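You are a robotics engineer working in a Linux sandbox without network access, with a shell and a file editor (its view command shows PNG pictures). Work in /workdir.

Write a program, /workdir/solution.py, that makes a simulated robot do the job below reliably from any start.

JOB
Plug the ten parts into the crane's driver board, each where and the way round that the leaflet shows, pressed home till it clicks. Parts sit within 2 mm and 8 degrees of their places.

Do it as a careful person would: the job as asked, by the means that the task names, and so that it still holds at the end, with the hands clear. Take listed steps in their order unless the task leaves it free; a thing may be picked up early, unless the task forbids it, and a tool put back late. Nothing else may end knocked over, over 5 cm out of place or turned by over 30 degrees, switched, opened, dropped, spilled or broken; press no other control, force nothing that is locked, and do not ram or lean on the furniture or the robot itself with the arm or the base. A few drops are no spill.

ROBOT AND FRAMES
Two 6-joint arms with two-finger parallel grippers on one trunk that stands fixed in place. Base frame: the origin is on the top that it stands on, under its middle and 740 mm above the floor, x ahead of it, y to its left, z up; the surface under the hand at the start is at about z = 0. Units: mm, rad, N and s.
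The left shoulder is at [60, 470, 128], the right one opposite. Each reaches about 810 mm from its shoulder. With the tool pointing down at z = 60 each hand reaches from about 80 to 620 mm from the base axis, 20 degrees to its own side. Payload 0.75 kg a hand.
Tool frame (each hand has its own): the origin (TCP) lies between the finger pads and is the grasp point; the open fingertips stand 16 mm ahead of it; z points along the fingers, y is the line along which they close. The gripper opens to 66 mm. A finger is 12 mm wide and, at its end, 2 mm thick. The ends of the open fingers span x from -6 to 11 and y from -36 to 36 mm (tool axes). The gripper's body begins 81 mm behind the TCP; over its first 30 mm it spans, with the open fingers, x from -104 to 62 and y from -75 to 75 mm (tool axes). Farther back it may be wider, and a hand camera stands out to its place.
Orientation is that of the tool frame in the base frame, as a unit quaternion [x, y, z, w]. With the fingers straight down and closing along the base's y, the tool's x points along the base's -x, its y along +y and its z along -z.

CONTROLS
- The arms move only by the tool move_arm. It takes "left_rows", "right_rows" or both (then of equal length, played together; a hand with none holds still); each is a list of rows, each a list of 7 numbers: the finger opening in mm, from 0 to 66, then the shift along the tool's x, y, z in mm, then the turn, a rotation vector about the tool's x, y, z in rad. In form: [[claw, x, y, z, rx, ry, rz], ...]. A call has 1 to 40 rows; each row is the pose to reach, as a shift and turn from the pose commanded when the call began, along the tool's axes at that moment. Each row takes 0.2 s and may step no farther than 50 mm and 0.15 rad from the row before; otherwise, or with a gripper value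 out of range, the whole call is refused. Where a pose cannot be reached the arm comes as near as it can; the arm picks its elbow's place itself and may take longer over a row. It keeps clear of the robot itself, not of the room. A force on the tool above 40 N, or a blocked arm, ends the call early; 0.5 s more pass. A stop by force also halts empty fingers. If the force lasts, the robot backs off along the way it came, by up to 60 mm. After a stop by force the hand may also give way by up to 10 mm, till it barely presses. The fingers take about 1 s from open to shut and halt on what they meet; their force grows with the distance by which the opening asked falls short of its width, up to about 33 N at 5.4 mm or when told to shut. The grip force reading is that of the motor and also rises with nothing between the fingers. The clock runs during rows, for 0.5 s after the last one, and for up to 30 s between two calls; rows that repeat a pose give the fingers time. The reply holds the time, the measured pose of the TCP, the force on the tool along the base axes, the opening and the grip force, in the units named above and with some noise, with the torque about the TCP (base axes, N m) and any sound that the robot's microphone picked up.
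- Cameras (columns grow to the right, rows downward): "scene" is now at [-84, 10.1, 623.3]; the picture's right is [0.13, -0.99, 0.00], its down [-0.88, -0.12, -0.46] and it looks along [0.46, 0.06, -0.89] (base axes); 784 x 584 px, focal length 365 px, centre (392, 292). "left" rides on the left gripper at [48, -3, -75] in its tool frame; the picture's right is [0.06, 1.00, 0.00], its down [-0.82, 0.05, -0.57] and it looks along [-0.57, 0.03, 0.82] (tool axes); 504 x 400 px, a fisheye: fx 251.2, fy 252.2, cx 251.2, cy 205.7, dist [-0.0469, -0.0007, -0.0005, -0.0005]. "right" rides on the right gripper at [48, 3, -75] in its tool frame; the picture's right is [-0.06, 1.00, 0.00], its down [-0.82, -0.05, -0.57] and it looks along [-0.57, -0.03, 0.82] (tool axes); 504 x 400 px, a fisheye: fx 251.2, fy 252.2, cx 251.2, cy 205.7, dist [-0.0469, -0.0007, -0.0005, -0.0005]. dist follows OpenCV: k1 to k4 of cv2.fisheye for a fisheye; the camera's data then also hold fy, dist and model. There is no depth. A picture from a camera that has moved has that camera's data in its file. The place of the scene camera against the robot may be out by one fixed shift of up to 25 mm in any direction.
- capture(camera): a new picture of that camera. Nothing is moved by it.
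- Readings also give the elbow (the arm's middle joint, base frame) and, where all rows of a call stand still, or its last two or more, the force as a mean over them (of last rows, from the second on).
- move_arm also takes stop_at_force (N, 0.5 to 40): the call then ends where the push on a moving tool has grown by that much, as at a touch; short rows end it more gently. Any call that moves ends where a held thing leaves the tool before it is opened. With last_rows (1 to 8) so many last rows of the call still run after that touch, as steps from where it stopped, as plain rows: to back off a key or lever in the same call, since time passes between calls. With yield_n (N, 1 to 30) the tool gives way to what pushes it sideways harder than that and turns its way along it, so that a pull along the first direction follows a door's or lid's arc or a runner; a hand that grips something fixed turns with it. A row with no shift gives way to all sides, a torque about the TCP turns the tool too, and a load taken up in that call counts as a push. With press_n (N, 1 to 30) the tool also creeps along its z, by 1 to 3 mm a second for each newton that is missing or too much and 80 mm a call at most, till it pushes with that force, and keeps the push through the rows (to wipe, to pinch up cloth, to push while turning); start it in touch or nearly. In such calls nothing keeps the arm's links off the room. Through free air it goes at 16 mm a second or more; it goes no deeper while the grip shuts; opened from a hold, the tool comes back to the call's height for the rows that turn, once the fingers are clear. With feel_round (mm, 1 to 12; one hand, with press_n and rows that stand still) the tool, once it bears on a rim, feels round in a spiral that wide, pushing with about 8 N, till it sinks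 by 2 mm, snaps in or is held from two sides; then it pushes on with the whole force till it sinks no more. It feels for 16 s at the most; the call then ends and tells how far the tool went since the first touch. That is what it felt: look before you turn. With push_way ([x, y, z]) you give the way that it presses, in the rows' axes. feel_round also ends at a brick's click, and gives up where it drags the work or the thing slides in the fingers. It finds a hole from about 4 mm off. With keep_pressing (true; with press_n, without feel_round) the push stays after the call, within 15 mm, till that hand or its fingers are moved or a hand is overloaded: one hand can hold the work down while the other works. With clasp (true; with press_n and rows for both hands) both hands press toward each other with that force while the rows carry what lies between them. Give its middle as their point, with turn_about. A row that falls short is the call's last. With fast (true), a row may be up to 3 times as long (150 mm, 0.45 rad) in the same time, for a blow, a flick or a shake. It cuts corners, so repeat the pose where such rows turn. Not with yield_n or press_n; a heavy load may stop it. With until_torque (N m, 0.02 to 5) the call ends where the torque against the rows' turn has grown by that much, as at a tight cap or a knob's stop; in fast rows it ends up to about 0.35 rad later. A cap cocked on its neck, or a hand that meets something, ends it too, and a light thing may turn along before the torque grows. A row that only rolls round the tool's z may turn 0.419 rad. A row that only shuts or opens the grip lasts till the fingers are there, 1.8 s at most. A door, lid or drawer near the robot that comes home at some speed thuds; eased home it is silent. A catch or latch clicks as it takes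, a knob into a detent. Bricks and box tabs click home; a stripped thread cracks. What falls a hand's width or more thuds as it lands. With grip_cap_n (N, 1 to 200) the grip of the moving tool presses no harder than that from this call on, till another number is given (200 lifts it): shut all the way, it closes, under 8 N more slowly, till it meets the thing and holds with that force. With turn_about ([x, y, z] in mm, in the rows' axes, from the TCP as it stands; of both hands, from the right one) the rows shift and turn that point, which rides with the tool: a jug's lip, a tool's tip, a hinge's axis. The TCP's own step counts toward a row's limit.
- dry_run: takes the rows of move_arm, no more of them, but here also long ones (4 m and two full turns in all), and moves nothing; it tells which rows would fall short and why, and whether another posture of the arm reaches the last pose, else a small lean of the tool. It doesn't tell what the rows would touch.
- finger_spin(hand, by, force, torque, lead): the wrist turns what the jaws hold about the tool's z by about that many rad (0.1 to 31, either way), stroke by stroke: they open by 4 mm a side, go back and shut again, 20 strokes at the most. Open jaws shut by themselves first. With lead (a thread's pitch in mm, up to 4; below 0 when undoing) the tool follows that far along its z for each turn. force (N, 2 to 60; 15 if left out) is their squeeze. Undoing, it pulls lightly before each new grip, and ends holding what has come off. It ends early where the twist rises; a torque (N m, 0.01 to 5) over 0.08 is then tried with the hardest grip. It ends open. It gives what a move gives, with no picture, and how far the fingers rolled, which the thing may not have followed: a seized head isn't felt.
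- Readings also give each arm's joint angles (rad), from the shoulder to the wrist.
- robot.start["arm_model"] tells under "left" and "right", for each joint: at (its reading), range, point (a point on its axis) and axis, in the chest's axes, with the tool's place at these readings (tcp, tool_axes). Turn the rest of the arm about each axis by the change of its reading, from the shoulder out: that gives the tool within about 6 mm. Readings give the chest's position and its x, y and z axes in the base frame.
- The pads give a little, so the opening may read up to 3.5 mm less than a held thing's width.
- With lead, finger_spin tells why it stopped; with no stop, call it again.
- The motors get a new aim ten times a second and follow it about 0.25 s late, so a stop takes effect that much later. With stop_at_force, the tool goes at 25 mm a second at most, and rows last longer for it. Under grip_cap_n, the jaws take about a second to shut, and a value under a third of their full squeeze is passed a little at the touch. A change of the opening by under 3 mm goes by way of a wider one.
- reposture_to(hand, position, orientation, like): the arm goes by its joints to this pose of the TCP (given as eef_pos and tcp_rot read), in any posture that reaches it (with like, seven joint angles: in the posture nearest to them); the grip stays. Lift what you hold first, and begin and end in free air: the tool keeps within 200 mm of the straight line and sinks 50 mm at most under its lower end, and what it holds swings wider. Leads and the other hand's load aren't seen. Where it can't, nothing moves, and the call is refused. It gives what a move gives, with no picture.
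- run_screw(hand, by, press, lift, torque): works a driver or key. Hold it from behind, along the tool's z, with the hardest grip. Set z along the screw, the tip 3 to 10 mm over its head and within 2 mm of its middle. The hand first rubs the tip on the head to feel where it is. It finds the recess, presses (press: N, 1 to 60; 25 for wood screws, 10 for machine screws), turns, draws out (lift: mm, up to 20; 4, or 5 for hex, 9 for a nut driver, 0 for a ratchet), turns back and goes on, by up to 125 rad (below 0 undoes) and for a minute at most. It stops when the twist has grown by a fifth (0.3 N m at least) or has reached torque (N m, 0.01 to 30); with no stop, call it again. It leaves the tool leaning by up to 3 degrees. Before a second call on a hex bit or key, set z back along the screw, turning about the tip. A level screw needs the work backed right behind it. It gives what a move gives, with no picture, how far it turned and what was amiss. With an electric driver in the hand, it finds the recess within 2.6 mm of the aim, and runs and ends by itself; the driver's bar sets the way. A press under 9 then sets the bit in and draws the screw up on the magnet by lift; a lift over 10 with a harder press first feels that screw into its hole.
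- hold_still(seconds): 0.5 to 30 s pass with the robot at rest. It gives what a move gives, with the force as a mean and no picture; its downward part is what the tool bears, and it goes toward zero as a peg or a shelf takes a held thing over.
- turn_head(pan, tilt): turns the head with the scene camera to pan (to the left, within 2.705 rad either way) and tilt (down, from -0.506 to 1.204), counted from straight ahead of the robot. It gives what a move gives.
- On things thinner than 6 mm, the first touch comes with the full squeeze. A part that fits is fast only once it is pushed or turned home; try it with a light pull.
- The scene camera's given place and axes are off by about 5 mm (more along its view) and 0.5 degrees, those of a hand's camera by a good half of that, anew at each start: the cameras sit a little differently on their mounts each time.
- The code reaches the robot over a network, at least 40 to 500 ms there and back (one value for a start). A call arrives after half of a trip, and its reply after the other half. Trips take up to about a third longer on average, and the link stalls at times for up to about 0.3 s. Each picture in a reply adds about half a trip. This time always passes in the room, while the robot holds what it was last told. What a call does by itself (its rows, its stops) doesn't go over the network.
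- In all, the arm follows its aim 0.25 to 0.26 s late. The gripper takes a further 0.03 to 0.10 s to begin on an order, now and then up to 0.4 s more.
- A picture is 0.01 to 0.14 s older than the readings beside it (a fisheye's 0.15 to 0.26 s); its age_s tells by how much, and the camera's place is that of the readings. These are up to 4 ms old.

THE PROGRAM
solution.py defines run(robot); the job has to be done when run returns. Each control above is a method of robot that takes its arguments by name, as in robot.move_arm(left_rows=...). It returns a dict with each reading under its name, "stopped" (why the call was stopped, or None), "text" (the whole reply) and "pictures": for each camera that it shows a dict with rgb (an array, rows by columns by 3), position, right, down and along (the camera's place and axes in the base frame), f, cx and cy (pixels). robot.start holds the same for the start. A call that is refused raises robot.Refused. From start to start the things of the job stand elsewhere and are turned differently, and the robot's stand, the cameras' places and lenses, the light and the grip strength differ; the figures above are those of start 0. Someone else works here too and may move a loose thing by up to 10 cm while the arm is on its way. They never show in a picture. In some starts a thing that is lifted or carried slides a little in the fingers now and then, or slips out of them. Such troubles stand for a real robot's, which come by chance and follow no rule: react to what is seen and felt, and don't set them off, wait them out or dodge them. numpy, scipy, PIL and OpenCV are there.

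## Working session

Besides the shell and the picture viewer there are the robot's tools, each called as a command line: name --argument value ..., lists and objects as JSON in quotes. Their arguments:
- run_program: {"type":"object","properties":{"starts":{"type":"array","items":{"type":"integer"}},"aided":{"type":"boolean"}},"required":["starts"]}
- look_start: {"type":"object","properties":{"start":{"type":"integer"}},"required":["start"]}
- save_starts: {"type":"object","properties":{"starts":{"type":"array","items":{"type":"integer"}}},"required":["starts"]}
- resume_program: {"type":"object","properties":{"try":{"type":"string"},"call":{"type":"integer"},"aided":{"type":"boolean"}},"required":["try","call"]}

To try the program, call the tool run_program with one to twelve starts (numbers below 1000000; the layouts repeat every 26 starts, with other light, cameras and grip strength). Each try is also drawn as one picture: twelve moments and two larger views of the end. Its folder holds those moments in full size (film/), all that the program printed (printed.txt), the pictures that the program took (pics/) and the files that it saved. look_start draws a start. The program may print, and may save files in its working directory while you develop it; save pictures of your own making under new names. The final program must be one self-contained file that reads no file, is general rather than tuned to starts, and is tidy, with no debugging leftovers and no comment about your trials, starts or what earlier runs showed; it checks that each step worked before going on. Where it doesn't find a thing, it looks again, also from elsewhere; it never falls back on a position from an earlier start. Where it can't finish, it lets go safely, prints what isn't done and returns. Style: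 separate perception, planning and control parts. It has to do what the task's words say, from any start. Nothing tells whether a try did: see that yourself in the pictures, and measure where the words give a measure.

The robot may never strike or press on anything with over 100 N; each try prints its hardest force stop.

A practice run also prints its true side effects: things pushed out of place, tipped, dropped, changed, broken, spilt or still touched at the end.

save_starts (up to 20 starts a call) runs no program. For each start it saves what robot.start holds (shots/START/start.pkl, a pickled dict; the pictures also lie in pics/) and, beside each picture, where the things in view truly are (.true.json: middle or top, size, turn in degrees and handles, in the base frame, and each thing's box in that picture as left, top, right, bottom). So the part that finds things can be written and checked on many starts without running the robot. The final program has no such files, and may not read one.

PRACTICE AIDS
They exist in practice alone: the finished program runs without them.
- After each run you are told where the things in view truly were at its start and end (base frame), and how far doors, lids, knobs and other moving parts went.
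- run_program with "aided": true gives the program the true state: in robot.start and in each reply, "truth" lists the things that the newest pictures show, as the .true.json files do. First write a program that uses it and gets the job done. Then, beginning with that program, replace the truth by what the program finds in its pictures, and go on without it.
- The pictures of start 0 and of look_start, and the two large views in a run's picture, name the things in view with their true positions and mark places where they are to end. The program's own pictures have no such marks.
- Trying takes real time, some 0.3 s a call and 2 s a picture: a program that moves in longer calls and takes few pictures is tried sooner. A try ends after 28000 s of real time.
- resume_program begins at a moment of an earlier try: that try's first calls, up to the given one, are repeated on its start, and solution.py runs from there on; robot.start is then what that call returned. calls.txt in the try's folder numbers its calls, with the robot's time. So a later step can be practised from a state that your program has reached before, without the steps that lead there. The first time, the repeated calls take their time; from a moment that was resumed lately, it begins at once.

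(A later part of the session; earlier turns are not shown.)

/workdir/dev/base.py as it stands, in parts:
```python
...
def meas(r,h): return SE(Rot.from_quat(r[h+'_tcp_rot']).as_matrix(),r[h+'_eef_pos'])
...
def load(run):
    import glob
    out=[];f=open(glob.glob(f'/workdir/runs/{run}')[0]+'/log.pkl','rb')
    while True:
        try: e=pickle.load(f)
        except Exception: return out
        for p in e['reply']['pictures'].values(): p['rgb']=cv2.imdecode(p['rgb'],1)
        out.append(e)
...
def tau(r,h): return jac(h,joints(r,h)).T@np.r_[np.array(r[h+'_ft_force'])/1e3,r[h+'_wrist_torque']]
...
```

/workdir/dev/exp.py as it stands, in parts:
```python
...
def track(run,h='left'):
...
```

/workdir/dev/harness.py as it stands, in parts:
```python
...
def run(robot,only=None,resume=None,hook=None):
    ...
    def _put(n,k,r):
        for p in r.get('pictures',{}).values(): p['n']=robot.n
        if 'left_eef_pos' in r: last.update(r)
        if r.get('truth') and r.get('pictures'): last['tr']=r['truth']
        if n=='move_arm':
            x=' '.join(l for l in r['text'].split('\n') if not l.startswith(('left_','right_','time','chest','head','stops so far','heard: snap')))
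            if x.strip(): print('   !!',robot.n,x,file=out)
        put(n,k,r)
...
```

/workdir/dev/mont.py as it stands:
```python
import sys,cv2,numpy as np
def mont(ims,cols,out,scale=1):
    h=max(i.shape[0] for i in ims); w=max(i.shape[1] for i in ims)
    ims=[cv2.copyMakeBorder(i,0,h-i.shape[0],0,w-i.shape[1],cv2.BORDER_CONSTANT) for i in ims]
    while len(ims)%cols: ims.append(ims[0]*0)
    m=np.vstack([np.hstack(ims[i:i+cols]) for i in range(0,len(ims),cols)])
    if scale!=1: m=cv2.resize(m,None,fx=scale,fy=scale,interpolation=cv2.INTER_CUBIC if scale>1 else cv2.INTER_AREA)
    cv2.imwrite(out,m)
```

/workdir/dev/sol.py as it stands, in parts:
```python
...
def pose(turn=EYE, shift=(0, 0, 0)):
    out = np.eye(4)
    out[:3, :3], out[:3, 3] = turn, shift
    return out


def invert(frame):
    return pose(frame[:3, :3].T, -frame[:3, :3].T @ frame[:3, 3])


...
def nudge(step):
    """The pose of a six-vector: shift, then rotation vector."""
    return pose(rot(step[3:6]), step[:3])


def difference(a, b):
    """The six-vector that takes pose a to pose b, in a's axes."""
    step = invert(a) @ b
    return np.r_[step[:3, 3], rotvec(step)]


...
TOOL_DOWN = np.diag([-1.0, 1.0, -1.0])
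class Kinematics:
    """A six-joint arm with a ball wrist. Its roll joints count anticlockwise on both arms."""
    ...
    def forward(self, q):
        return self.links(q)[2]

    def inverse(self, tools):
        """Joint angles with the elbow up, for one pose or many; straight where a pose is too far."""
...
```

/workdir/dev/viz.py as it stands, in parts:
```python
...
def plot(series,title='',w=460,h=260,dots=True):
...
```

run_program --starts '[12,14,4,7]' --aided true

```text
start 12: the program ran to its end; ended at 881 s after 584 calls; force stops 0; side effects: none; picture: runs/012_start12/film.png
truly, at the start (base frame, mm): processor module middle [324.0, 50.0, 15.0], turned -151.0 degrees; amplifier module middle [340.0, -30.0, 18.0], turned 92.0 degrees; amplifier module middle [222.0, -120.0, 12.0], turned -82.0 degrees; display module middle [431.0, 59.0, 14.0], turned 161.0 degrees; plug-in relay middle [478.0, -152.0, 14.0], turned 2.0 degrees; plug-in relay middle [272.0, 73.0, 20.0], turned -103.0 degrees; flat fuse middle [484.0, 116.0, 3.0], turned 99.0 degrees; short terminal plug middle [225.0, 91.0, 11.0], turned -59.0 degrees; long terminal plug middle [174.0, 25.0, 11.0], turned 45.0 degrees; speed knob middle [366.0, -116.0, 14.0], turned -156.0 degrees; socketed circuit board middle [360.0, 225.0, 17.0], turned -90.0 degrees; leaflet middle [622.0, 171.0, 133.0], turned -87.0 degrees; antistatic parts board middle [360.0, -35.0, 6.0], turned -90.0 degrees; blue club t-shirt middle [305.0, -315.0, 31.0], its own corners (two of the hem, then the upper outer ends) [[301.0, -311.0, 31.0], [307.0, -329.0, 1.0], [326.0, -258.0, 1.0], [361.0, -409.0, 1.0]], the middle of its top edge [374.0, -319.0, 2.0], 19% lying open
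truly, at the end (base frame, mm): processor module middle [331.0, 286.0, 30.0], turned -90.0 degrees; amplifier module middle [340.0, -30.0, 18.0], turned 92.0 degrees; amplifier module middle [222.0, -120.0, 12.0], turned -82.0 degrees; display module middle [431.0, 59.0, 14.0], turned 161.0 degrees; plug-in relay middle [478.0, -152.0, 14.0], turned 2.0 degrees; plug-in relay middle [272.0, 73.0, 20.0], turned -103.0 degrees; flat fuse middle [402.0, 267.0, 30.0], turned 90.0 degrees; short terminal plug middle [225.0, 91.0, 11.0], turned -59.0 degrees; long terminal plug middle [174.0, 25.0, 11.0], turned 45.0 degrees; speed knob middle [366.0, -116.0, 14.0], turned -156.0 degrees; blue club t-shirt middle [305.0, -315.0, 31.0], its own corners (two of the hem, then the upper outer ends) [[301.0, -311.0, 31.0], [307.0, -329.0, 1.0], [326.0, -258.0, 1.0], [361.0, -409.0, 1.0]], the middle of its top edge [374.0, -319.0, 2.0], 19% lying open; socketed circuit board middle [360.0, 225.0, 17.0], turned -90.0 degrees; antistatic parts board middle [360.0, -35.0, 6.0], turned -90.0 degrees; leaflet middle [622.0, 171.0, 133.0], turned -87.0 degrees
CPU: the processor module does not click into CPU
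SPEED: no loose speed knob is in sight
SPEED: no loose speed knob is in sight
SPEED: no loose speed knob is in sight
SPEED: no loose speed knob is in sight
SPEED: no loose speed knob is in sight
Not done: no speed knob is plugged into SPEED.
seated 2 cpu 40

start 14: the program ran to its end; ended at 1317 s after 1309 calls; force stops 0; side effects: none; picture: runs/012_start14/film.png
truly, at the start (base frame, mm): processor module middle [293.0, -47.0, 15.0], turned -178.0 degrees; amplifier module middle [226.0, 83.0, 12.0], turned -130.0 degrees; amplifier module middle [307.0, -209.0, 12.0], turned -9.0 degrees; display module middle [216.0, 23.0, 8.0], turned -154.0 degrees; plug-in relay middle [262.0, -111.0, 20.0], turned -154.0 degrees; plug-in relay middle [239.0, -180.0, 14.0], turned -166.0 degrees; flat fuse middle [375.0, -86.0, 9.0], turned 85.0 degrees; short terminal plug middle [199.0, -46.0, 11.0], turned -60.0 degrees; long terminal plug middle [401.0, -142.0, 17.0], turned 26.0 degrees; speed knob middle [487.0, 142.0, 8.0], turned -93.0 degrees; blue club t-shirt middle [305.0, -315.0, 31.0], its own corners (two of the hem, then the upper outer ends) [[301.0, -311.0, 31.0], [307.0, -329.0, 1.0], [326.0, -258.0, 1.0], [361.0, -409.0, 1.0]], the middle of its top edge [373.0, -320.0, 2.0], 19% lying open; antistatic parts board middle [360.0, -35.0, 6.0], turned -90.0 degrees; socketed circuit board middle [360.0, 225.0, 17.0], turned -90.0 degrees; leaflet middle [617.0, 99.0, 133.0], turned -91.0 degrees
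truly, at the end (base frame, mm): processor module middle [332.0, 286.0, 29.0], turned -90.0 degrees; amplifier module middle [226.0, 83.0, 12.0], turned -130.0 degrees; amplifier module middle [307.0, -209.0, 12.0], turned -9.0 degrees; display module middle [216.0, 23.0, 8.0], turned -154.0 degrees; plug-in relay middle [262.0, -111.0, 20.0], turned -154.0 degrees; plug-in relay middle [239.0, -180.0, 14.0], turned -166.0 degrees; flat fuse middle [402.0, 267.0, 30.0], turned 91.0 degrees; short terminal plug middle [199.0, -46.0, 11.0], turned -60.0 degrees; long terminal plug middle [401.0, -142.0, 17.0], turned 26.0 degrees; speed knob middle [318.0, 157.0, 34.0], turned 107.0 degrees; blue club t-shirt middle [305.0, -315.0, 31.0], its own corners (two of the hem, then the upper outer ends) [[301.0, -311.0, 31.0], [307.0, -329.0, 1.0], [326.0, -258.0, 1.0], [361.0, -409.0, 1.0]], the middle of its top edge [373.0, -320.0, 2.0], 19% lying open; socketed circuit board middle [360.0, 225.0, 17.0], turned -90.0 degrees; antistatic parts board middle [360.0, -35.0, 6.0], turned -90.0 degrees; yellow duster middle [285.0, 758.0, 16.0], its own corners [[377.0, 855.0, 18.0], [365.0, 799.0, 16.0], [195.0, 679.0, 1.0], [239.0, 832.0, 1.0]], 33% lying open; leaflet middle [617.0, 99.0, 133.0], turned -91.0 degrees
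CPU: the processor module does not click into CPU
CPU: the processor module does not click into CPU
CPU: the processor module does not click into CPU
CPU: the processor module does not click into CPU
FUSE: the flat fuse is no longer where it was seen
SPEED: the speed knob does not click into SPEED
seated 3 cpu 31

start 4: the program ran to its end; ended at 553 s after 428 calls; force stops 0; side effects: none; picture: runs/012_start4/film.png
truly, at the start (base frame, mm): processor module middle [77.0, -27.0, 9.0], turned -75.0 degrees; amplifier module middle [278.0, -170.0, 9.0], turned 129.0 degrees; amplifier module middle [383.0, -88.0, 18.0], turned 129.0 degrees; display module middle [244.0, 37.0, 14.0], turned -106.0 degrees; plug-in relay middle [264.0, -22.0, 20.0], turned -172.0 degrees; plug-in relay middle [409.0, 35.0, 20.0], turned -113.0 degrees; flat fuse middle [438.0, -52.0, 3.0], turned -117.0 degrees; short terminal plug middle [438.0, 188.0, 11.0], turned -100.0 degrees; long terminal plug middle [416.0, -160.0, 14.0], turned -64.0 degrees; speed knob middle [239.0, 87.0, 12.0], turned 83.0 degrees; blue club t-shirt middle [255.0, -315.0, 31.0], its own corners (two of the hem, then the upper outer ends) [[251.0, -311.0, 31.0], [257.0, -329.0, 1.0], [276.0, -258.0, 1.0], [311.0, -409.0, 1.0]], the middle of its top edge [324.0, -319.0, 2.0], 19% lying open; antistatic parts board middle [310.0, -35.0, 6.0], turned -90.0 degrees; socketed circuit board middle [310.0, 225.0, 17.0], turned -90.0 degrees; leaflet middle [577.0, 77.0, 133.0], turned -91.0 degrees
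truly, at the end (base frame, mm): processor module middle [282.0, 286.0, 29.0], turned -90.0 degrees; amplifier module middle [278.0, -170.0, 9.0], turned 129.0 degrees; amplifier module middle [383.0, -88.0, 18.0], turned 129.0 degrees; display module middle [244.0, 37.0, 14.0], turned -106.0 degrees; plug-in relay middle [264.0, -22.0, 20.0], turned -172.0 degrees; plug-in relay middle [409.0, 35.0, 20.0], turned -113.0 degrees; flat fuse middle [352.0, 267.0, 30.0], turned 89.0 degrees; short terminal plug middle [438.0, 188.0, 11.0], turned -100.0 degrees; long terminal plug middle [416.0, -160.0, 14.0], turned -65.0 degrees; speed knob middle [143.0, 204.0, 9.0], turned -30.0 degrees; blue club t-shirt middle [255.0, -315.0, 31.0], its own corners (two of the hem, then the upper outer ends) [[251.0, -311.0, 31.0], [257.0, -329.0, 1.0], [276.0, -258.0, 1.0], [311.0, -409.0, 1.0]], the middle of its top edge [324.0, -319.0, 2.0], 19% lying open; socketed circuit board middle [310.0, 225.0, 17.0], turned -90.0 degrees; antistatic parts board middle [310.0, -35.0, 6.0], turned -90.0 degrees; yellow duster middle [235.0, 758.0, 16.0], its own corners [[326.0, 855.0, 18.0], [314.0, 799.0, 16.0], [144.0, 679.0, 1.0], [189.0, 832.0, 1.0]], 33% lying open; leaflet middle [577.0, 77.0, 133.0], turned -91.0 degrees
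SPEED: the speed knob does not sit in the fingers as it should
SPEED: the speed knob does not sit in the fingers as it should
Not done: no speed knob is plugged into SPEED.
seated 2 cpu 28

start 7: the program ran to its end; ended at 517 s after 434 calls; force stops 0; side effects: none; picture: runs/012_start7/film.png
truly, at the start (base frame, mm): processor module middle [459.0, -208.0, 9.0], turned -132.0 degrees; amplifier module middle [315.0, -91.0, 18.0], turned 68.0 degrees; amplifier module middle [208.0, -125.0, 12.0], turned -90.0 degrees; display module middle [304.0, -156.0, 11.0], turned 136.0 degrees; plug-in relay middle [258.0, 69.0, 20.0], turned 87.0 degrees; plug-in relay middle [401.0, -124.0, 20.0], turned -24.0 degrees; flat fuse middle [326.0, 60.0, 9.0], turned -44.0 degrees; short terminal plug middle [224.0, -38.0, 11.0], turned 7.0 degrees; long terminal plug middle [169.0, -52.0, 11.0], turned -21.0 degrees; speed knob middle [404.0, 77.0, 14.0], turned 12.0 degrees; antistatic parts board middle [360.0, -35.0, 6.0], turned -90.0 degrees; socketed circuit board middle [360.0, 225.0, 17.0], turned -90.0 degrees; blue club t-shirt middle [305.0, -315.0, 31.0], its own corners (two of the hem, then the upper outer ends) [[301.0, -311.0, 31.0], [307.0, -329.0, 1.0], [326.0, -258.0, 1.0], [361.0, -409.0, 1.0]], the middle of its top edge [373.0, -320.0, 2.0], 19% lying open; leaflet middle [614.0, 107.0, 133.0], turned -94.0 degrees
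truly, at the end (base frame, mm): processor module middle [332.0, 286.0, 29.0], turned -90.0 degrees; amplifier module middle [315.0, -91.0, 18.0], turned 68.0 degrees; amplifier module middle [208.0, -125.0, 12.0], turned -90.0 degrees; display module middle [304.0, -155.0, 11.0], turned 137.0 degrees; plug-in relay middle [258.0, 70.0, 20.0], turned 87.0 degrees; plug-in relay middle [401.0, -123.0, 20.0], turned -24.0 degrees; flat fuse middle [402.0, 267.0, 30.0], turned 90.0 degrees; short terminal plug middle [224.0, -38.0, 11.0], turned 7.0 degrees; long terminal plug middle [169.0, -52.0, 11.0], turned -21.0 degrees; speed knob middle [391.0, 65.0, 14.0], turned -1.0 degrees; blue club t-shirt middle [305.0, -315.0, 31.0], its own corners (two of the hem, then the upper outer ends) [[301.0, -311.0, 31.0], [307.0, -329.0, 1.0], [326.0, -258.0, 1.0], [361.0, -409.0, 1.0]], the middle of its top edge [373.0, -320.0, 2.0], 19% lying open; socketed circuit board middle [360.0, 225.0, 17.0], turned -90.0 degrees; antistatic parts board middle [360.0, -34.0, 6.0], turned -90.0 degrees; yellow duster middle [285.0, 758.0, 16.0], its own corners [[377.0, 855.0, 18.0], [365.0, 799.0, 16.0], [195.0, 679.0, 1.0], [239.0, 832.0, 1.0]], 33% lying open; leaflet middle [614.0, 107.0, 133.0], turned -94.0 degrees
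SPEED: the speed knob does not click into SPEED
SPEED: the speed knob does not sit in the fingers as it should
SPEED: the speed knob does not sit in the fingers as it should
SPEED: the speed knob does not sit in the fingers as it should
SPEED: the speed knob does not click into SPEED
Not done: no speed knob is plugged into SPEED.
seated 2 cpu 19
```

```bash
cd /workdir; head -100 runs/012_start14/trace.txt | cut -c1-150; grep -A28 '= FUSE' runs/012_start12/trace.txt | cut -c1-150
```

```text
   !! 1 left joints allow a turn about the tool's z of: [2.967, -2.967]
   !! 2 right joints allow a turn about the tool's z of: [3.142, -2.793]
   !! 4 left joints allow a turn about the tool's z of: [2.967, -2.967]
5 8s cal left 38 0.12
   !! 6 left joints allow a turn about the tool's z of: [1.92, -4.189]
7 13s cal left 36 0.12
   !! 8 left joints allow a turn about the tool's z of: [1.047, -5.061]
9 17s cal left 35 0.11
   !! 10 left joints allow a turn about the tool's z of: [1.047, -4.887]
11 21s cal left 34 0.16
   !! 12 left joints allow a turn about the tool's z of: [4.363, -1.571]
13 28s cal left 39 0.19
   !! 14 left joints allow a turn about the tool's z of: [4.538, -1.396]
15 31s cal left 36 0.21
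   !! 16 left joints allow a turn about the tool's z of: [5.411, -0.524]
17 35s cal left 39 0.21
   !! 18 left joints allow a turn about the tool's z of: [4.538, -1.396]
19 38s cal left 38 0.22
   !! 20 left joints allow a turn about the tool's z of: [2.967, -2.967]
   !! 21 right joints allow a turn about the tool's z of: [3.491, -2.443]
22 47s cal right 32 0.11
   !! 23 right joints allow a turn about the tool's z of: [4.538, -1.571]
24 49s cal right 38 0.11
   !! 25 right joints allow a turn about the tool's z of: [4.712, -1.222]
26 52s cal right 39 0.12
   !! 27 right joints allow a turn about the tool's z of: [4.712, -1.222]
28 54s cal right 39 0.11
   !! 29 right joints allow a turn about the tool's z of: [1.571, -4.538]
30 61s cal right 39 0.13
   !! 31 right joints allow a turn about the tool's z of: [0.873, -5.061]
32 64s cal right 39 0.17
   !! 33 right joints allow a turn about the tool's z of: [0.349, -5.76]
34 66s cal right 38 0.17
   !! 35 right joints allow a turn about the tool's z of: [1.396, -4.538]
36 69s cal right 37 0.20
36 69s ===== CPU cpu 7
   !! 37 right joints allow a turn about the tool's z of: [3.142, -2.967]
   !! 39 left joints allow a turn about the tool's z of: [2.094, -3.84]
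   !! 41 left joints allow a turn about the tool's z of: [3.665, -2.269]
42 80s examine processor module left [302 -48.0 8.0] [303 -42.6 14.2] [0.00 -0.01 1.00] 0.75 0.38
42 80s plan left final [0.00 0.00 1.00] w 20 along [0.00 0.00 -1.00] [-0.00 0.01 -1.00]
   !! 43 left joints allow a turn about the tool's z of: [1.047, -5.061]
44 86s hover [0.04 0.73 0.02] 0.10 0.73
   !! 45 left joints allow a turn about the tool's z of: [1.047, -5.061]
   !! 46 left joints allow a turn about the tool's z of: [0.873, -5.061]
   !! 47 left joints allow a turn about the tool's z of: [1.047, -5.061]
   !! 48 left joints allow a turn about the tool's z of: [1.047, -5.061]
48 90s at grasp [0.52 -0.59 -1.95] 1.95
   !! 49 left joints allow a turn about the tool's z of: [1.047, -5.061]
   !! 50 left joints allow a turn about the tool's z of: [1.047, -5.061]
51 94s held 19.0 [-0.43 -0.89 0.06] 0.75 [-0.62 -0.87 0.37] 0.76
   !! 52 left joints allow a turn about the tool's z of: [1.92, -4.014]
53 98s held 19.0 [-0.23 0.02 0.10] 0.84 [-0.19 0.02 0.21] 0.83
53 98s board 12 [-0.18 0.34 -0.36]
   !! 54 left joints allow a turn about the tool's z of: [1.92, -4.014]
   !! 55 left joints allow a turn about the tool's z of: [1.92, -4.014]
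   !! 56 left joints allow a turn about the tool's z of: [1.92, -4.014]
   !! 57 left joints allow a turn about the tool's z of: [1.92, -4.014]
   !! 58 left joints allow a turn about the tool's z of: [1.92, -4.014]
   !! 59 left joints allow a turn about the tool's z of: [1.92, -4.014]
   !! 60 left joints allow a turn about the tool's z of: [1.92, -4.014]
   !! 61 left joints allow a turn about the tool's z of: [1.92, -4.014]
   !! 62 left joints allow a turn about the tool's z of: [1.92, -4.014]
62 105s peck [0.00 0.00] [-0.87 -0.21] [-1.48 -1.16 4.5] [-0.74 0.59 -0.25] []
   !! 63 left joints allow a turn about the tool's z of: [1.92, -4.014]
   !! 64 left joints allow a turn about the tool's z of: [1.92, -4.014]
   !! 65 left joints allow a turn about the tool's z of: [1.92, -4.014]
   !! 66 left joints allow a turn about the tool's z of: [1.92, -4.014]
   !! 67 left joints allow a turn about the tool's z of: [1.92, -4.014]
   !! 68 left joints allow a turn about the tool's z of: [1.92, -4.014]
   !! 69 left joints allow a turn about the tool's z of: [1.92, -4.014]
   !! 70 left joints allow a turn about the tool's z of: [1.92, -4.014]
70 112s peck [0.00 0.00] [0.29 0.33] [-0.69 -0.18 3.4] [-0.44 0.42 -0.26] []
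   !! 71 left joints allow a turn about the tool's z of: [1.92, -4.014]
   !! 72 left joints allow a turn about the tool's z of: [1.92, -4.014]
   !! 73 left joints allow a turn about the tool's z of: [1.92, -4.014]
   !! 74 left joints allow a turn about the tool's z of: [1.92, -4.014]
   !! 75 left joints allow a turn about the tool's z of: [1.92, -4.014]
   !! 76 left joints allow a turn about the tool's z of: [1.92, -4.014]
   !! 77 left joints allow a turn about the tool's z of: [1.92, -4.014]
   !! 78 left joints allow a turn about the tool's z of: [1.92, -4.014]
   !! 79 left joints allow a turn about the tool's z of: [1.92, -4.014]
79 119s peck [0.15 -0.45] [-1.06 -0.51] [-1.64 -1.74 7.6] [-0.77 0.10 0.00] []
   !! 80 left joints allow a turn about the tool's z of: [1.92, -4.014]
   !! 81 left joints allow a turn about the tool's z of: [1.92, -4.014]
   !! 82 left joints allow a turn about the tool's z of: [1.92, -4.014]
   !! 83 left joints allow a turn about the tool's z of: [1.92, -4.014]
   !! 84 left joints allow a turn about the tool's z of: [1.92, -4.014]
   !! 85 left joints allow a turn about the tool's z of: [1.92, -4.014]
   !! 86 left joints allow a turn about the tool's z of: [1.92, -4.014]
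   !! 87 left joints allow a turn about the tool's z of: [1.92, -4.014]
   !! 88 left joints allow a turn about the tool's z of: [1.92, -4.014]
   !! 89 left joints allow a turn about the tool's z of: [1.92, -4.014]
89 127s peck [0.15 -0.45] [-0.22 -0.75] [-3.1 -2.00 5.2] [-0.20 0.81 0.24] []
   !! 90 left joints allow a turn about the tool's z of: [1.92, -4.014]
   !! 91 left joints allow a turn about the tool's z of: [1.92, -4.014]
   !! 92 left joints allow a turn about the tool's z of: [1.92, -4.014]
   !! 93 left joints allow a turn about the tool's z of: [1.92, -4.014]
   !! 94 left joints allow a turn about the tool's z of: [1.92, -4.014]
   !! 95 left joints allow a turn about the tool's z of: [1.92, -4.014]
183 220s ===== FUSE cpu 11
   !! 184 left joints allow a turn about the tool's z of: [2.967, -2.967]
   !! 186 left joints allow a turn about the tool's z of: [2.094, -3.84]
   !! 188 left joints allow a turn about the tool's z of: [3.84, -2.094]
189 230s examine flat fuse left [494 132 8.0] [491 131 3.3] [-0.00 1.00 -0.00] 0.99 0.11
189 230s plan left [208 -32.0 2.35] [0.00 1.00 0.00] w 19 along [0.00 -0.97 0.26] [0.26 0.04 -0.97]
   !! 190 left joints allow a turn about the tool's z of: [0.873, -5.061]
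191 237s hover [-0.58 -0.64 -0.00] 0.60 0.97
   !! 192 left joints allow a turn about the tool's z of: [0.873, -5.061]
   !! 193 left joints allow a turn about the tool's z of: [0.873, -5.061]
   !! 194 left joints allow a turn about the tool's z of: [0.873, -5.061]
   !! 195 left joints allow a turn about the tool's z of: [0.873, -5.061]
   !! 196 left joints allow a turn about the tool's z of: [0.873, -5.061]
   !! 197 left joints allow a turn about the tool's z of: [0.873, -5.061]
197 242s at grasp [-0.19 0.14 0.08] -0.12
   !! 198 left joints allow a turn about the tool's z of: [0.873, -5.061]
   !! 199 left joints allow a turn about the tool's z of: [0.873, -5.061]
200 246s held 17.9 [0.23 2.19 0.00] 0.91 [0.59 2.16 -0.62] 0.95
   !! 201 left joints allow a turn about the tool's z of: [1.745, -4.189]
   !! 202 left joints allow a turn about the tool's z of: [1.745, -4.189]
   !! 203 left joints allow a turn about the tool's z of: [1.745, -4.189]
   !! 204 left joints allow a turn about the tool's z of: [1.92, -4.189]
   !! 205 left joints allow a turn about the tool's z of: [1.92, -4.189]
205 252s put True [1.86 1.59 0.39]
   !! 206 left joints allow a turn about the tool's z of: [1.92, -4.189]
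   !! 207 left joints allow a turn about the tool's z of: [1.92, -4.189]
   !! 208 left joints allow a turn about the tool's z of: [1.745, -4.189]
   !! 209 left joints allow a turn about the tool's z of: [2.094, -3.84]
   !! 211 left joints allow a turn about the tool's z of: [3.84, -2.094]
```

```bash
cd /workdir && sed -i "s/startswith(('left_','right_','time'/startswith(('left_','right_','left joints','right joints','time'/" dev/harness.py; sed -i '/joints allow a turn about the tool.s z of: \[[-0-9., ]*\]$/d' runs/012*/trace.txt; grep -h '!!' runs/012*/trace.txt | cut -c1-400 | head; grep -E 'peck|press|home|====|held|board' runs/012_start14/trace.txt | cut -c1-130 | head -40; for s in 12 4 7; do grep -E 'peck|press|home|====' runs/012_start$s/trace.txt | sed -n '/FUSE/,/SPEED/p' | cut -c1-130; done
cat > /tmp/k.py <<'EOF'
from exp import *
from viz import *
T=[t for t in track(sys.argv[1]) if int(sys.argv[2])<=t['n']<int(sys.argv[3])]; q0=np.median([t['q'] for t in T],0); N=[t['n'] for t in T]
mont([plot([(N,[(t['aim']-q0)[j]*1e3 for t in T]),(N,[(t['q']-q0)[j]*1e3 for t in T])],f'J{j+1} aim blue, q green',700,260) for j in range(6)],2,'/tmp/a.png')
EOF
./py /tmp/k.py 012_start14 54 115
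```

```text
   !! 179 left joints allow a turn about the tool's z of: [5.061, -0.873] heard: pop
   !! 1304 left joints allow a turn about the tool's z of: [2.618, -3.316] heard: pop
36 69s ===== CPU cpu 7
51 94s held 19.0 [-0.43 -0.89 0.06] 0.75 [-0.62 -0.87 0.37] 0.76
53 98s held 19.0 [-0.23 0.02 0.10] 0.84 [-0.19 0.02 0.21] 0.83
53 98s board 12 [-0.18 0.34 -0.36]
62 105s peck [0.00 0.00] [-0.87 -0.21] [-1.48 -1.16 4.5] [-0.74 0.59 -0.25] []
70 112s peck [0.00 0.00] [0.29 0.33] [-0.69 -0.18 3.4] [-0.44 0.42 -0.26] []
79 119s peck [0.15 -0.45] [-1.06 -0.51] [-1.64 -1.74 7.6] [-0.77 0.10 0.00] []
89 127s peck [0.15 -0.45] [-0.22 -0.75] [-3.1 -2.00 5.2] [-0.20 0.81 0.24] []
97 133s peck [0.15 -0.45] [-1.17 -1.00] [-0.61 -3.4 15.1] [-1.65 -0.45 0.12] []
105 140s peck [0.15 -0.45] [-0.70 -0.85] [-0.22 -3.7 28.2] [-1.81 -1.12 0.20] []
118 150s peck [0.15 -0.45] [-1.35 -0.11] [-3.9 0.62 21.8] [-0.09 1.42 0.05] []
119 151s   press 7 [-5.3 -0.13 21.3] []
120 152s   press 11 [-7.6 0.72 18.5] []
121 152s   press 15 [-11.9 3.6 14.1] []
122 153s   press 19 [-18.6 7.6 6.5] []
123 154s   press 23 [-24.4 11.4 -1.80] []
126 157s held 19.0 [-0.09 -0.03 -0.03] 0.82 [0.20 -0.04 -0.39] 0.82
126 157s board 10 [0.35 -0.21 0.12]
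134 164s peck [0.15 -0.45] [-0.40 -0.60] [0.54 -2.27 13.2] [-1.32 -0.62 -0.03] []
143 171s peck [0.30 -0.15] [1.01 -0.60] [0.78 -2.63 18.2] [-1.22 -0.40 0.25] []
149 176s peck [0.30 -0.15] [0.20 0.16] [1.53 -1.71 29.6] [-1.61 -1.29 -0.18] []
156 182s peck [0.30 0.30] [-0.10 0.13] [1.77 -2.67 46.4] [-2.15 -1.87 -0.23] []
161 186s peck [0.30 0.30] [0.69 0.21] [2.99 -3.2 70] [-2.69 -2.78 0.08] []
168 192s peck [0.30 0.30] [-0.84 0.42] [-0.53 -1.15 95] [-2.72 -2.90 0.10] []
175 198s peck [0.30 0.45] [0.28 0.92] [-0.92 0.75 123] [-3.2 -3.4 0.31] []
180 202s peck [0.45 0.15] [0.14 0.28] [-4.9 2.70 166] [-4.7 -5.8 -0.07] []
183 205s held 19.0 [0.11 -0.04 -0.01] 0.84 [0.37 -0.04 -0.35] 0.84
183 205s board 10 [-0.26 0.18 -0.40]
188 210s peck [0.45 0.15] [0.17 -0.18] [-0.47 -2.17 12.2] [-1.35 -0.36 0.07] []
195 216s peck [0.45 0.15] [-0.57 0.18] [1.58 -3.1 29.9] [-2.19 -2.15 0.15] []
202 221s peck [0.45 0.15] [-0.69 0.37] [1.54 -2.40 51] [-2.76 -2.49 0.05] []
210 228s peck [0.45 0.30] [-1.20 1.19] [-1.04 -1.68 77] [-2.97 -3.1 0.22] []
217 234s peck [0.45 0.30] [-0.66 0.28] [-1.38 -0.48 113] [-4.2 -4.8 0.12] []
224 239s peck [0.45 0.30] [0.13 -0.08] [-3.2 2.13 149] [-3.9 -4.8 0.08] []
232 246s peck [0.45 0.30] [0.10 0.62] [-9.2 6.3 198] [-5.5 -6.7 0.50] []
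239 252s peck [0.45 0.30] [0.43 1.09] [-23.0 16.0 265] [-7.3 -9.9 -0.02] []
265 287s held 19.0 [-0.28 0.58 0.22] 0.78 [-0.40 0.59 0.59] 0.79
267 291s held 19.0 [0.12 0.06 0.14] 0.85 [-0.13 0.09 0.58] 0.85
267 291s board 25 [0.58 -0.40 0.23]
278 301s peck [0.00 0.00] [-1.15 -0.11] [-3.8 0.01 1.31] [-0.23 1.51 0.07] []
183 220s ===== FUSE cpu 11
238 293s peck [0.00 0.00] [-0.04 0.03] [-0.18 0.26 4.9] [0.42 -0.26 0.03] []
246 300s peck [0.45 -0.15] [0.59 -0.00] [-0.08 -0.86 1.16] [0.05 0.04 0.22] []
247 301s   press 7 [-0.79 -0.99 0.14] ['snap']
247 301s home flat fuse [-0.79 -0.99 0.14] [-0.49 0.97 -0.67]
252 305s ===== SPEED cpu 13
81 131s ===== FUSE cpu 9
116 176s peck [0.00 0.00] [-0.25 -0.25] [-1.65 0.41 0.19] [0.60 0.83 -0.19] ['snap']
116 176s home flat fuse [-1.65 0.41 0.19] [-1.06 -0.41 -1.28]
121 181s ===== SPEED cpu 10
94 140s ===== FUSE cpu 10
121 175s peck [0.00 0.00] [-0.28 -0.06] [-0.30 -1.11 5.2] [-0.04 0.13 -0.29] []
131 183s peck [0.15 0.15] [-0.10 -0.22] [-1.93 -0.68 0.29] [-0.25 0.41 0.25] ['snap']
131 183s home flat fuse [-1.93 -0.68 0.29] [-1.17 0.67 -1.57]
136 187s ===== SPEED cpu 11
```

View /tmp/a.png

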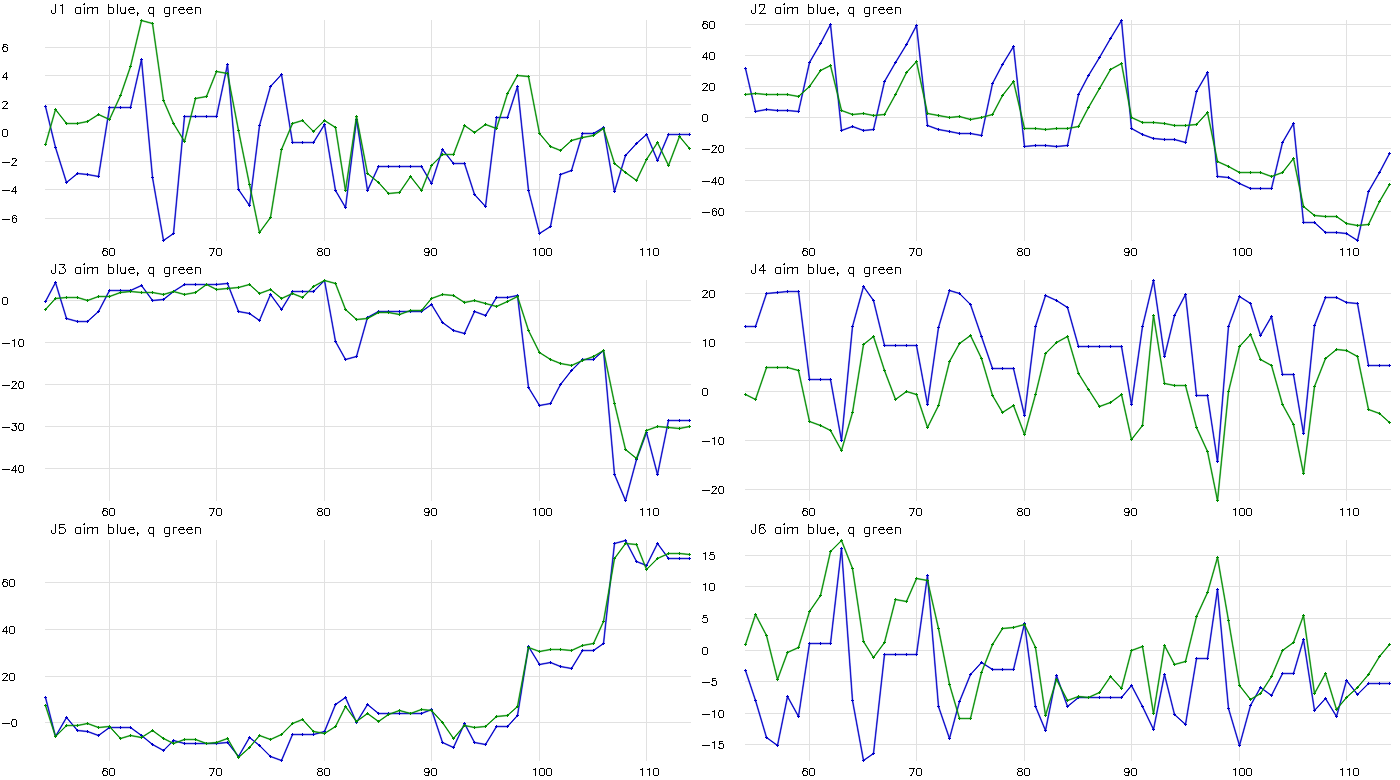

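```bash
cd /workdir && cat > /tmp/k.py <<'EOF'
from exp import *
from viz import *
T=track(sys.argv[1])[:int(sys.argv[2])]; N=[t['n'] for t in T]; K=np.array([100,265,227,15,40,10.])
S=np.array([t['aim']-t['q'] for t in T])*1e3; U=np.array([-base.tau(t['r'],'left')/K for t in T])*1e3
mont([plot([(N,S[:,j].clip(-45,45)),(N,U[:,j].clip(-45,45)),(N,(S-U)[:,j].clip(-45,45))],f'J{j+1} slack blue, by torque green, diff red',700,280,'only') for j in range(6)],2,'/tmp/a.png')
EOF
./py /tmp/k.py 012_start14 700
```

```text
(no output)
```

View /tmp/a.png

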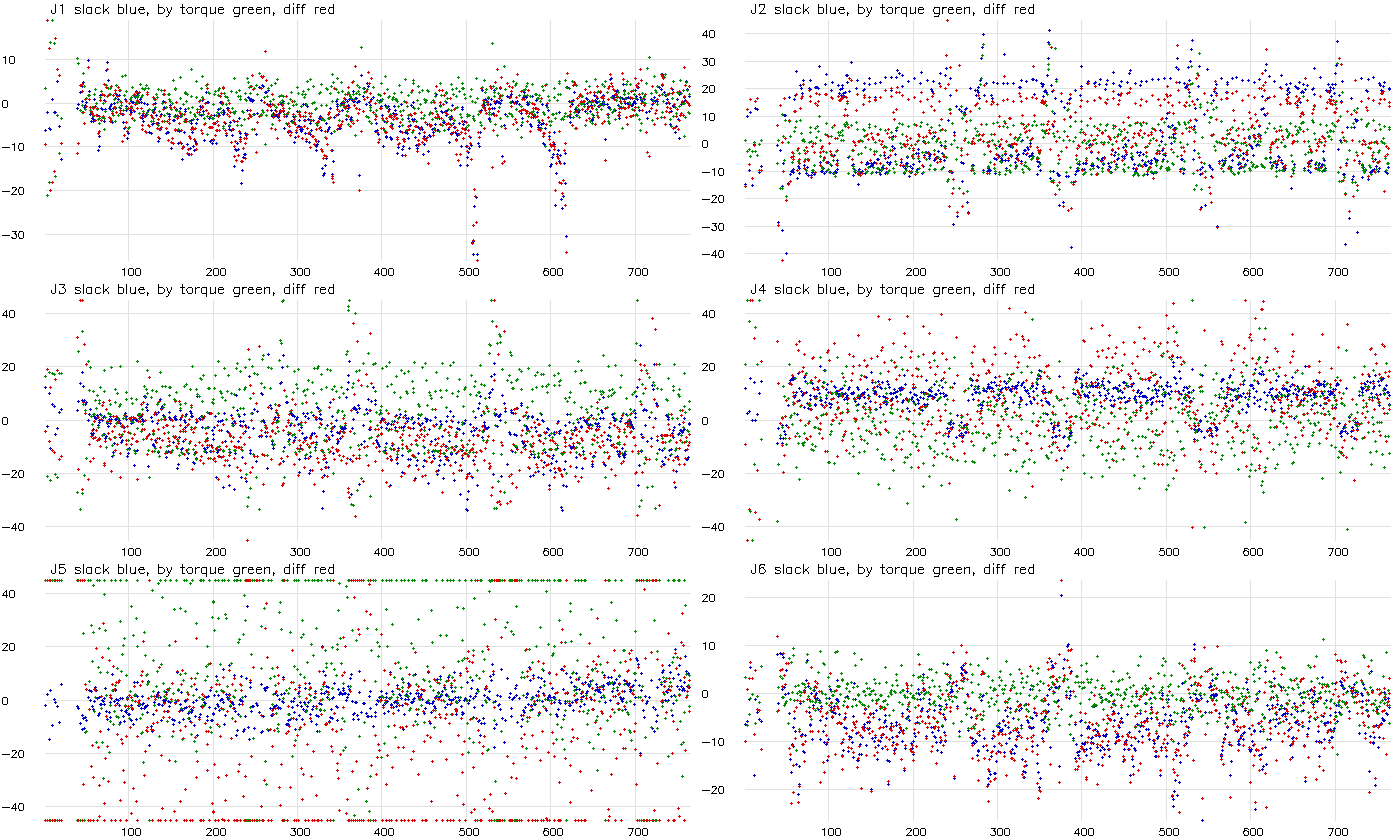

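```bash
cd /workdir && cat > dev/fitA.py <<'EOF'
from exp import *
from viz import *
from scipy.optimize import least_squares
for run in sys.argv[1:]:
  L0=base.load(run)[0]['reply']; K=Kinematics(L0,'left'); T=[t for t in track(run) if t['stops']==0]; T0=base.meas(L0,'left')
  C=np.array([K.forward(t['aim']) for t in T])[1:]; Q=np.array([t['q'] for t in T]); dq=np.diff(Q,axis=0); Q=Q[1:]; sg=np.tanh(dq/.002); W=(abs(dq)>.0025)*1.
  def res(x,mode):
    A=T0@nudge(x[:6]*[1,1,1,1e-3,1e-3,1e-3]*(mode&1))@invert(T0); B=nudge(x[6:12]*[1,1,1,1e-3,1e-3,1e-3]*(mode>>1))
    return np.r_[(((K.inverse(A@C@B)-Q)*1e3-x[12:18]-sg*x[18:24])*W).ravel(),x[:12]*.05,x[12:18]*[1,.05,.1,1,1,1]]
  print(run,len(T),difference(T0,pose(TOOL_DOWN,T0[:3,3]))[3:]*1e3)
  for mode in range(4):
    r=least_squares(res,np.zeros(24),args=(mode,),loss='soft_l1',f_scale=3); e=r.fun[:Q.size].reshape(-1,6)
    print(mode,round(r.cost),r.x[:6].round(1),r.x[6:12].round(1),'c',r.x[12:18].round(1),'h',r.x[18:].round(1),'mad',np.array([1.48*np.median(abs(e[W[:,j]>0,j])) for j in range(6)]).round(1))
EOF
./py dev/fitA.py 012_start14 012_start12 012_start4 012_start7
```

```text
012_start14 1179 [10. -8. -4.]
0 37900 [0. 0. 0. 0. 0. 0.] [0. 0. 0. 0. 0. 0.] c [-3.9  6.9 -7.4  8.6  2.9 -5.5] h [ 0.6 13.3  7.5  1.3  1.7  0.5] mad [4.4 3.9 5.9 4.5 6.5 5.8]
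1 28809 [  0.5   1.2 -10.2  19.9 -12.8  -1.9] [ 0. -0.  0. -0. -0.  0.] c [ -0.  -10.7  -8.4  -1.    0.3  -0.2] h [ 1.5 13.5  7.3  1.5  1.6  1.1] mad [3.5 3.6 5.6 3.8 6.3 4.7]
2 36951 [0. 0. 0. 0. 0. 0.] [-0.1  0.4  1.1 -1.4  0.1  5.9] c [-3.9  9.  -5.9  9.2 -0.9 -0. ] h [ 0.6 13.5  7.5  1.3  1.6  0.5] mad [4.4 4.  5.8 4.5 6.6 5.6]
3 28648 [  0.5   1.1  -9.8  19.8 -12.8  -1.8] [-0.   0.2 -0.8 -0.2  0.1  0.3] c [ -0.  -11.2  -8.9  -0.8   1.4  -0. ] h [ 1.5 13.6  7.4  1.5  1.6  1.1] mad [3.5 3.5 5.4 3.8 6.3 4.6]
012_start12 277 [ 6. -6.  0.]
0 10079 [0. 0. 0. 0. 0. 0.] [0. 0. 0. 0. 0. 0.] c [ 0.3  0.  -1.1 -0.9 -1.3  1.4] h [ 1.2 13.8  5.8  1.1  3.5  0.8] mad [2.8 7.4 6.6 7.3 5.3 7. ]
1 8194 [  0.6   0.3  -6.9  10.6 -15.5  -0.1] [ 0. -0. -0.  0.  0. -0.] c [  0.  -13.6  -4.6   1.2  -1.6   0.1] h [ 2.1 13.9  6.7  2.8  3.4  1.9] mad [3.  7.2 6.8 4.4 4.2 6.8]
2 9826 [0. 0. 0. 0. 0. 0.] [ 0.5  0.5  0.8  0.3  1.1 -1.9] c [ 1.1  1.8 -0.1 -0.6 -2.9  0. ] h [ 1.2 13.9  6.2  1.1  3.6  1. ] mad [2.8 7.  6.3 6.8 5.3 6.9]
3 7940 [  0.6   0.   -6.8  10.3 -16.5  -0.2] [ 0.5  0.1 -0.6  0.8  1.8  0.4] c [  0.  -13.8  -5.3   2.3   0.2   0. ] h [ 2.2 13.9  6.9  2.5  3.8  1.8] mad [2.8 6.7 6.2 3.9 5.4 6.7]
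012_start4 327 [10. -4.  0.]
0 7805 [0. 0. 0. 0. 0. 0.] [0. 0. 0. 0. 0. 0.] c [-0.8  2.9 -2.  -4.6  0.3  1.7] h [ 1.  14.6  6.8 -1.   3.2 -1.5] mad [2.7 4.4 3.4 7.  4.3 5.6]
1 5691 [ 0.3  0.9 -8.9 15.8 -8.9 -0.2] [ 0. -0. -0.  0. -0. -0.] c [  0.  -10.6  -9.5  -1.1   3.6   0.1] h [ 1.6 14.   7.2  0.5  3.2 -0.5] mad [2.  3.7 2.5 3.7 4.1 4.7]
2 7371 [0. 0. 0. 0. 0. 0.] [ 0.4 -0.5 -0.5 -0.5  1.9  0.6] c [-2.2  0.7 -1.9 -3.   2.9 -0. ] h [ 1.  14.7  6.9 -1.4  3.3 -1.7] mad [2.9 3.4 3.9 5.8 4.4 5.6]
3 5571 [-0.2  0.9 -8.1 15.7 -8.3 -1.1] [ 0.2 -0.4 -0.7  0.4  0.7  0.4] c [ -0.  -11.   -9.4  -1.8   4.7  -0. ] h [ 1.8 14.2  7.3  0.4  3.3 -0.4] mad [2.4 3.2 3.  3.7 3.9 4.7]
012_start7 332 [10. -6.  0.]
0 7968 [0. 0. 0. 0. 0. 0.] [0. 0. 0. 0. 0. 0.] c [ 1.7 -1.9 -1.2  0.9  1.5  2. ] h [ 1.9 18.   5.7 -0.   2.8 -0.2] mad [3.  5.  4.8 4.3 6.3 6.3]
1 7013 [  0.9  -0.2  -7.3  12.6 -13.2   1.3] [-0.  0. -0.  0. -0.  0.] c [  0.  -14.4  -6.1   3.    1.4   0.4] h [ 2.4 18.2  6.1  0.9  3.   0.3] mad [2.7 4.6 4.2 4.4 6.  5.8]
2 7894 [0. 0. 0. 0. 0. 0.] [ 0.2 -0.1  0.2 -0.6  0.3 -1.2] c [ 1.4 -2.  -0.5  1.6  0.8  0. ] h [ 1.9 18.1  5.7 -0.   2.9 -0.2] mad [3.2 4.9 4.6 4.3 6.3 6.4]
3 6899 [  0.9  -0.1  -8.7  14.8 -14.7   1. ] [ 0.3 -0.1  0.1 -0.1  1.8  0.3] c [  0.  -16.5  -7.3   3.3   3.    0. ] h [ 2.4 18.2  6.3  0.8  3.   0.2] mad [2.7 4.4 4.4 3.8 5.6 5.6]
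```

```bash
cd /workdir && cat > /tmp/k.py <<'EOF'
from exp import *
from viz import *
run='012_start14'; L0=base.load(run)[0]['reply']; K=Kinematics(L0,'left'); T=track(run); T0=base.meas(L0,'left')
A=T0@nudge(np.array([.5,1.2,-10.2,.0199,-.0128,-.0019]))@invert(T0)
C=K.inverse(A@np.array([K.forward(t['aim']) for t in T]))*1e3; Q=np.array([t['q'] for t in T])*1e3; Z_=np.array([K.forward(t['q'])[2,3] for t in T]); N=np.array([t['n'] for t in T]); S=C-Q
nr=np.array([len(t['rows']) for t in T]); pickle.dump((C,Q,Z_,N,nr,np.array([t['r']['time_s'] for t in T])),open('/tmp/cq.pkl','wb'))
dC=np.diff(C,axis=0);dQ=np.diff(Q,axis=0); free=(Z_[1:]>62)&(Z_[1:]<200)
m=free&(abs(dC[:,[0,2,3,4,5]]).max(1)<1.2); print(m.sum(),'const aim: dq mean',dQ[m].mean(0),'std',dQ[m].std(0)); print(np.corrcoef(dQ[m].T).round(2))
sm=free&(abs(dC).max(1)<90)
for j in range(6):
    X_=np.c_[S[:-1,j],dC[:,j],np.ones(len(dC))][sm]; b=np.linalg.lstsq(X_,dQ[sm,j],rcond=None)[0]; print(j+1,'dq = a*slack+b*daim+c',b,'res',(dQ[sm,j]-X_@b).std().round(2),'slack std',S[1:][sm,j].std().round(2),[round(np.corrcoef(S[:-k,j][(Z_[:-k]>62)&(Z_[k:]>62)],S[k:,j][(Z_[:-k]>62)&(Z_[k:]>62)])[0,1],2) for k in (1,2,3,5,10,20)])
w=(N>396)&(N<470)
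mont([plot([(N[w],C[w,j]-np.convolve(Q[:,j],np.ones(1),'same')[w]*(j in(1,2,4))-Q[w,j].mean()*(j not in(1,2,4))),(N[w],(Q[w,j]-Q[w,j].mean()) if j not in(1,2,4) else np.r_[0,dQ[:,j]][w].clip(-20,20))],f'J{j+1}',700,260) for j in range(6)],2,'/tmp/a.png')
EOF
./py /tmp/k.py
```

```text
108 const aim: dq mean [ 0.39  8.71  1.   -1.   -0.84  0.77] std [1.2  3.87 1.82 3.46 2.42 3.54]
[[ 1.    0.06  0.21 -0.47 -0.05  0.58]
 [ 0.06  1.   -0.1  -0.03  0.29  0.06]
 [ 0.21 -0.1   1.    0.06 -0.58 -0.04]
 [-0.47 -0.03  0.06  1.   -0.22 -0.83]
 [-0.05  0.29 -0.58 -0.22  1.    0.17]
 [ 0.58  0.06 -0.04 -0.83  0.17  1.  ]]
1 dq = a*slack+b*daim+c [ 0.31  0.49 -0.04] res 1.74 slack std 3.13 [np.float64(0.53), np.float64(0.23), np.float64(0.1), np.float64(0.07), np.float64(-0.04), np.float64(0.09)]
2 dq = a*slack+b*daim+c [0.2  0.48 1.4 ] res 5.34 slack std 14.0 [np.float64(0.34), np.float64(0.04), np.float64(-0.1), np.float64(-0.21), np.float64(0.04), np.float64(-0.08)]
3 dq = a*slack+b*daim+c [0.42 0.61 1.83] res 3.64 slack std 7.22 [np.float64(0.31), np.float64(0.02), np.float64(-0.17), np.float64(-0.07), np.float64(-0.11), np.float64(0.06)]
4 dq = a*slack+b*daim+c [0.68 0.8  0.63] res 3.2 slack std 3.88 [np.float64(0.2), np.float64(0.09), np.float64(0.01), np.float64(0.01), np.float64(-0.01), np.float64(0.02)]
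5 dq = a*slack+b*daim+c [0.5  0.86 1.14] res 3.97 slack std 5.28 [np.float64(0.39), np.float64(0.22), np.float64(0.25), np.float64(0.24), np.float64(0.25), np.float64(0.27)]
6 dq = a*slack+b*daim+c [0.49 0.74 0.01] res 4.0 slack std 5.21 [np.float64(0.43), np.float64(0.21), np.float64(0.11), np.float64(-0.04), np.float64(0.02), np.float64(0.03)]
```

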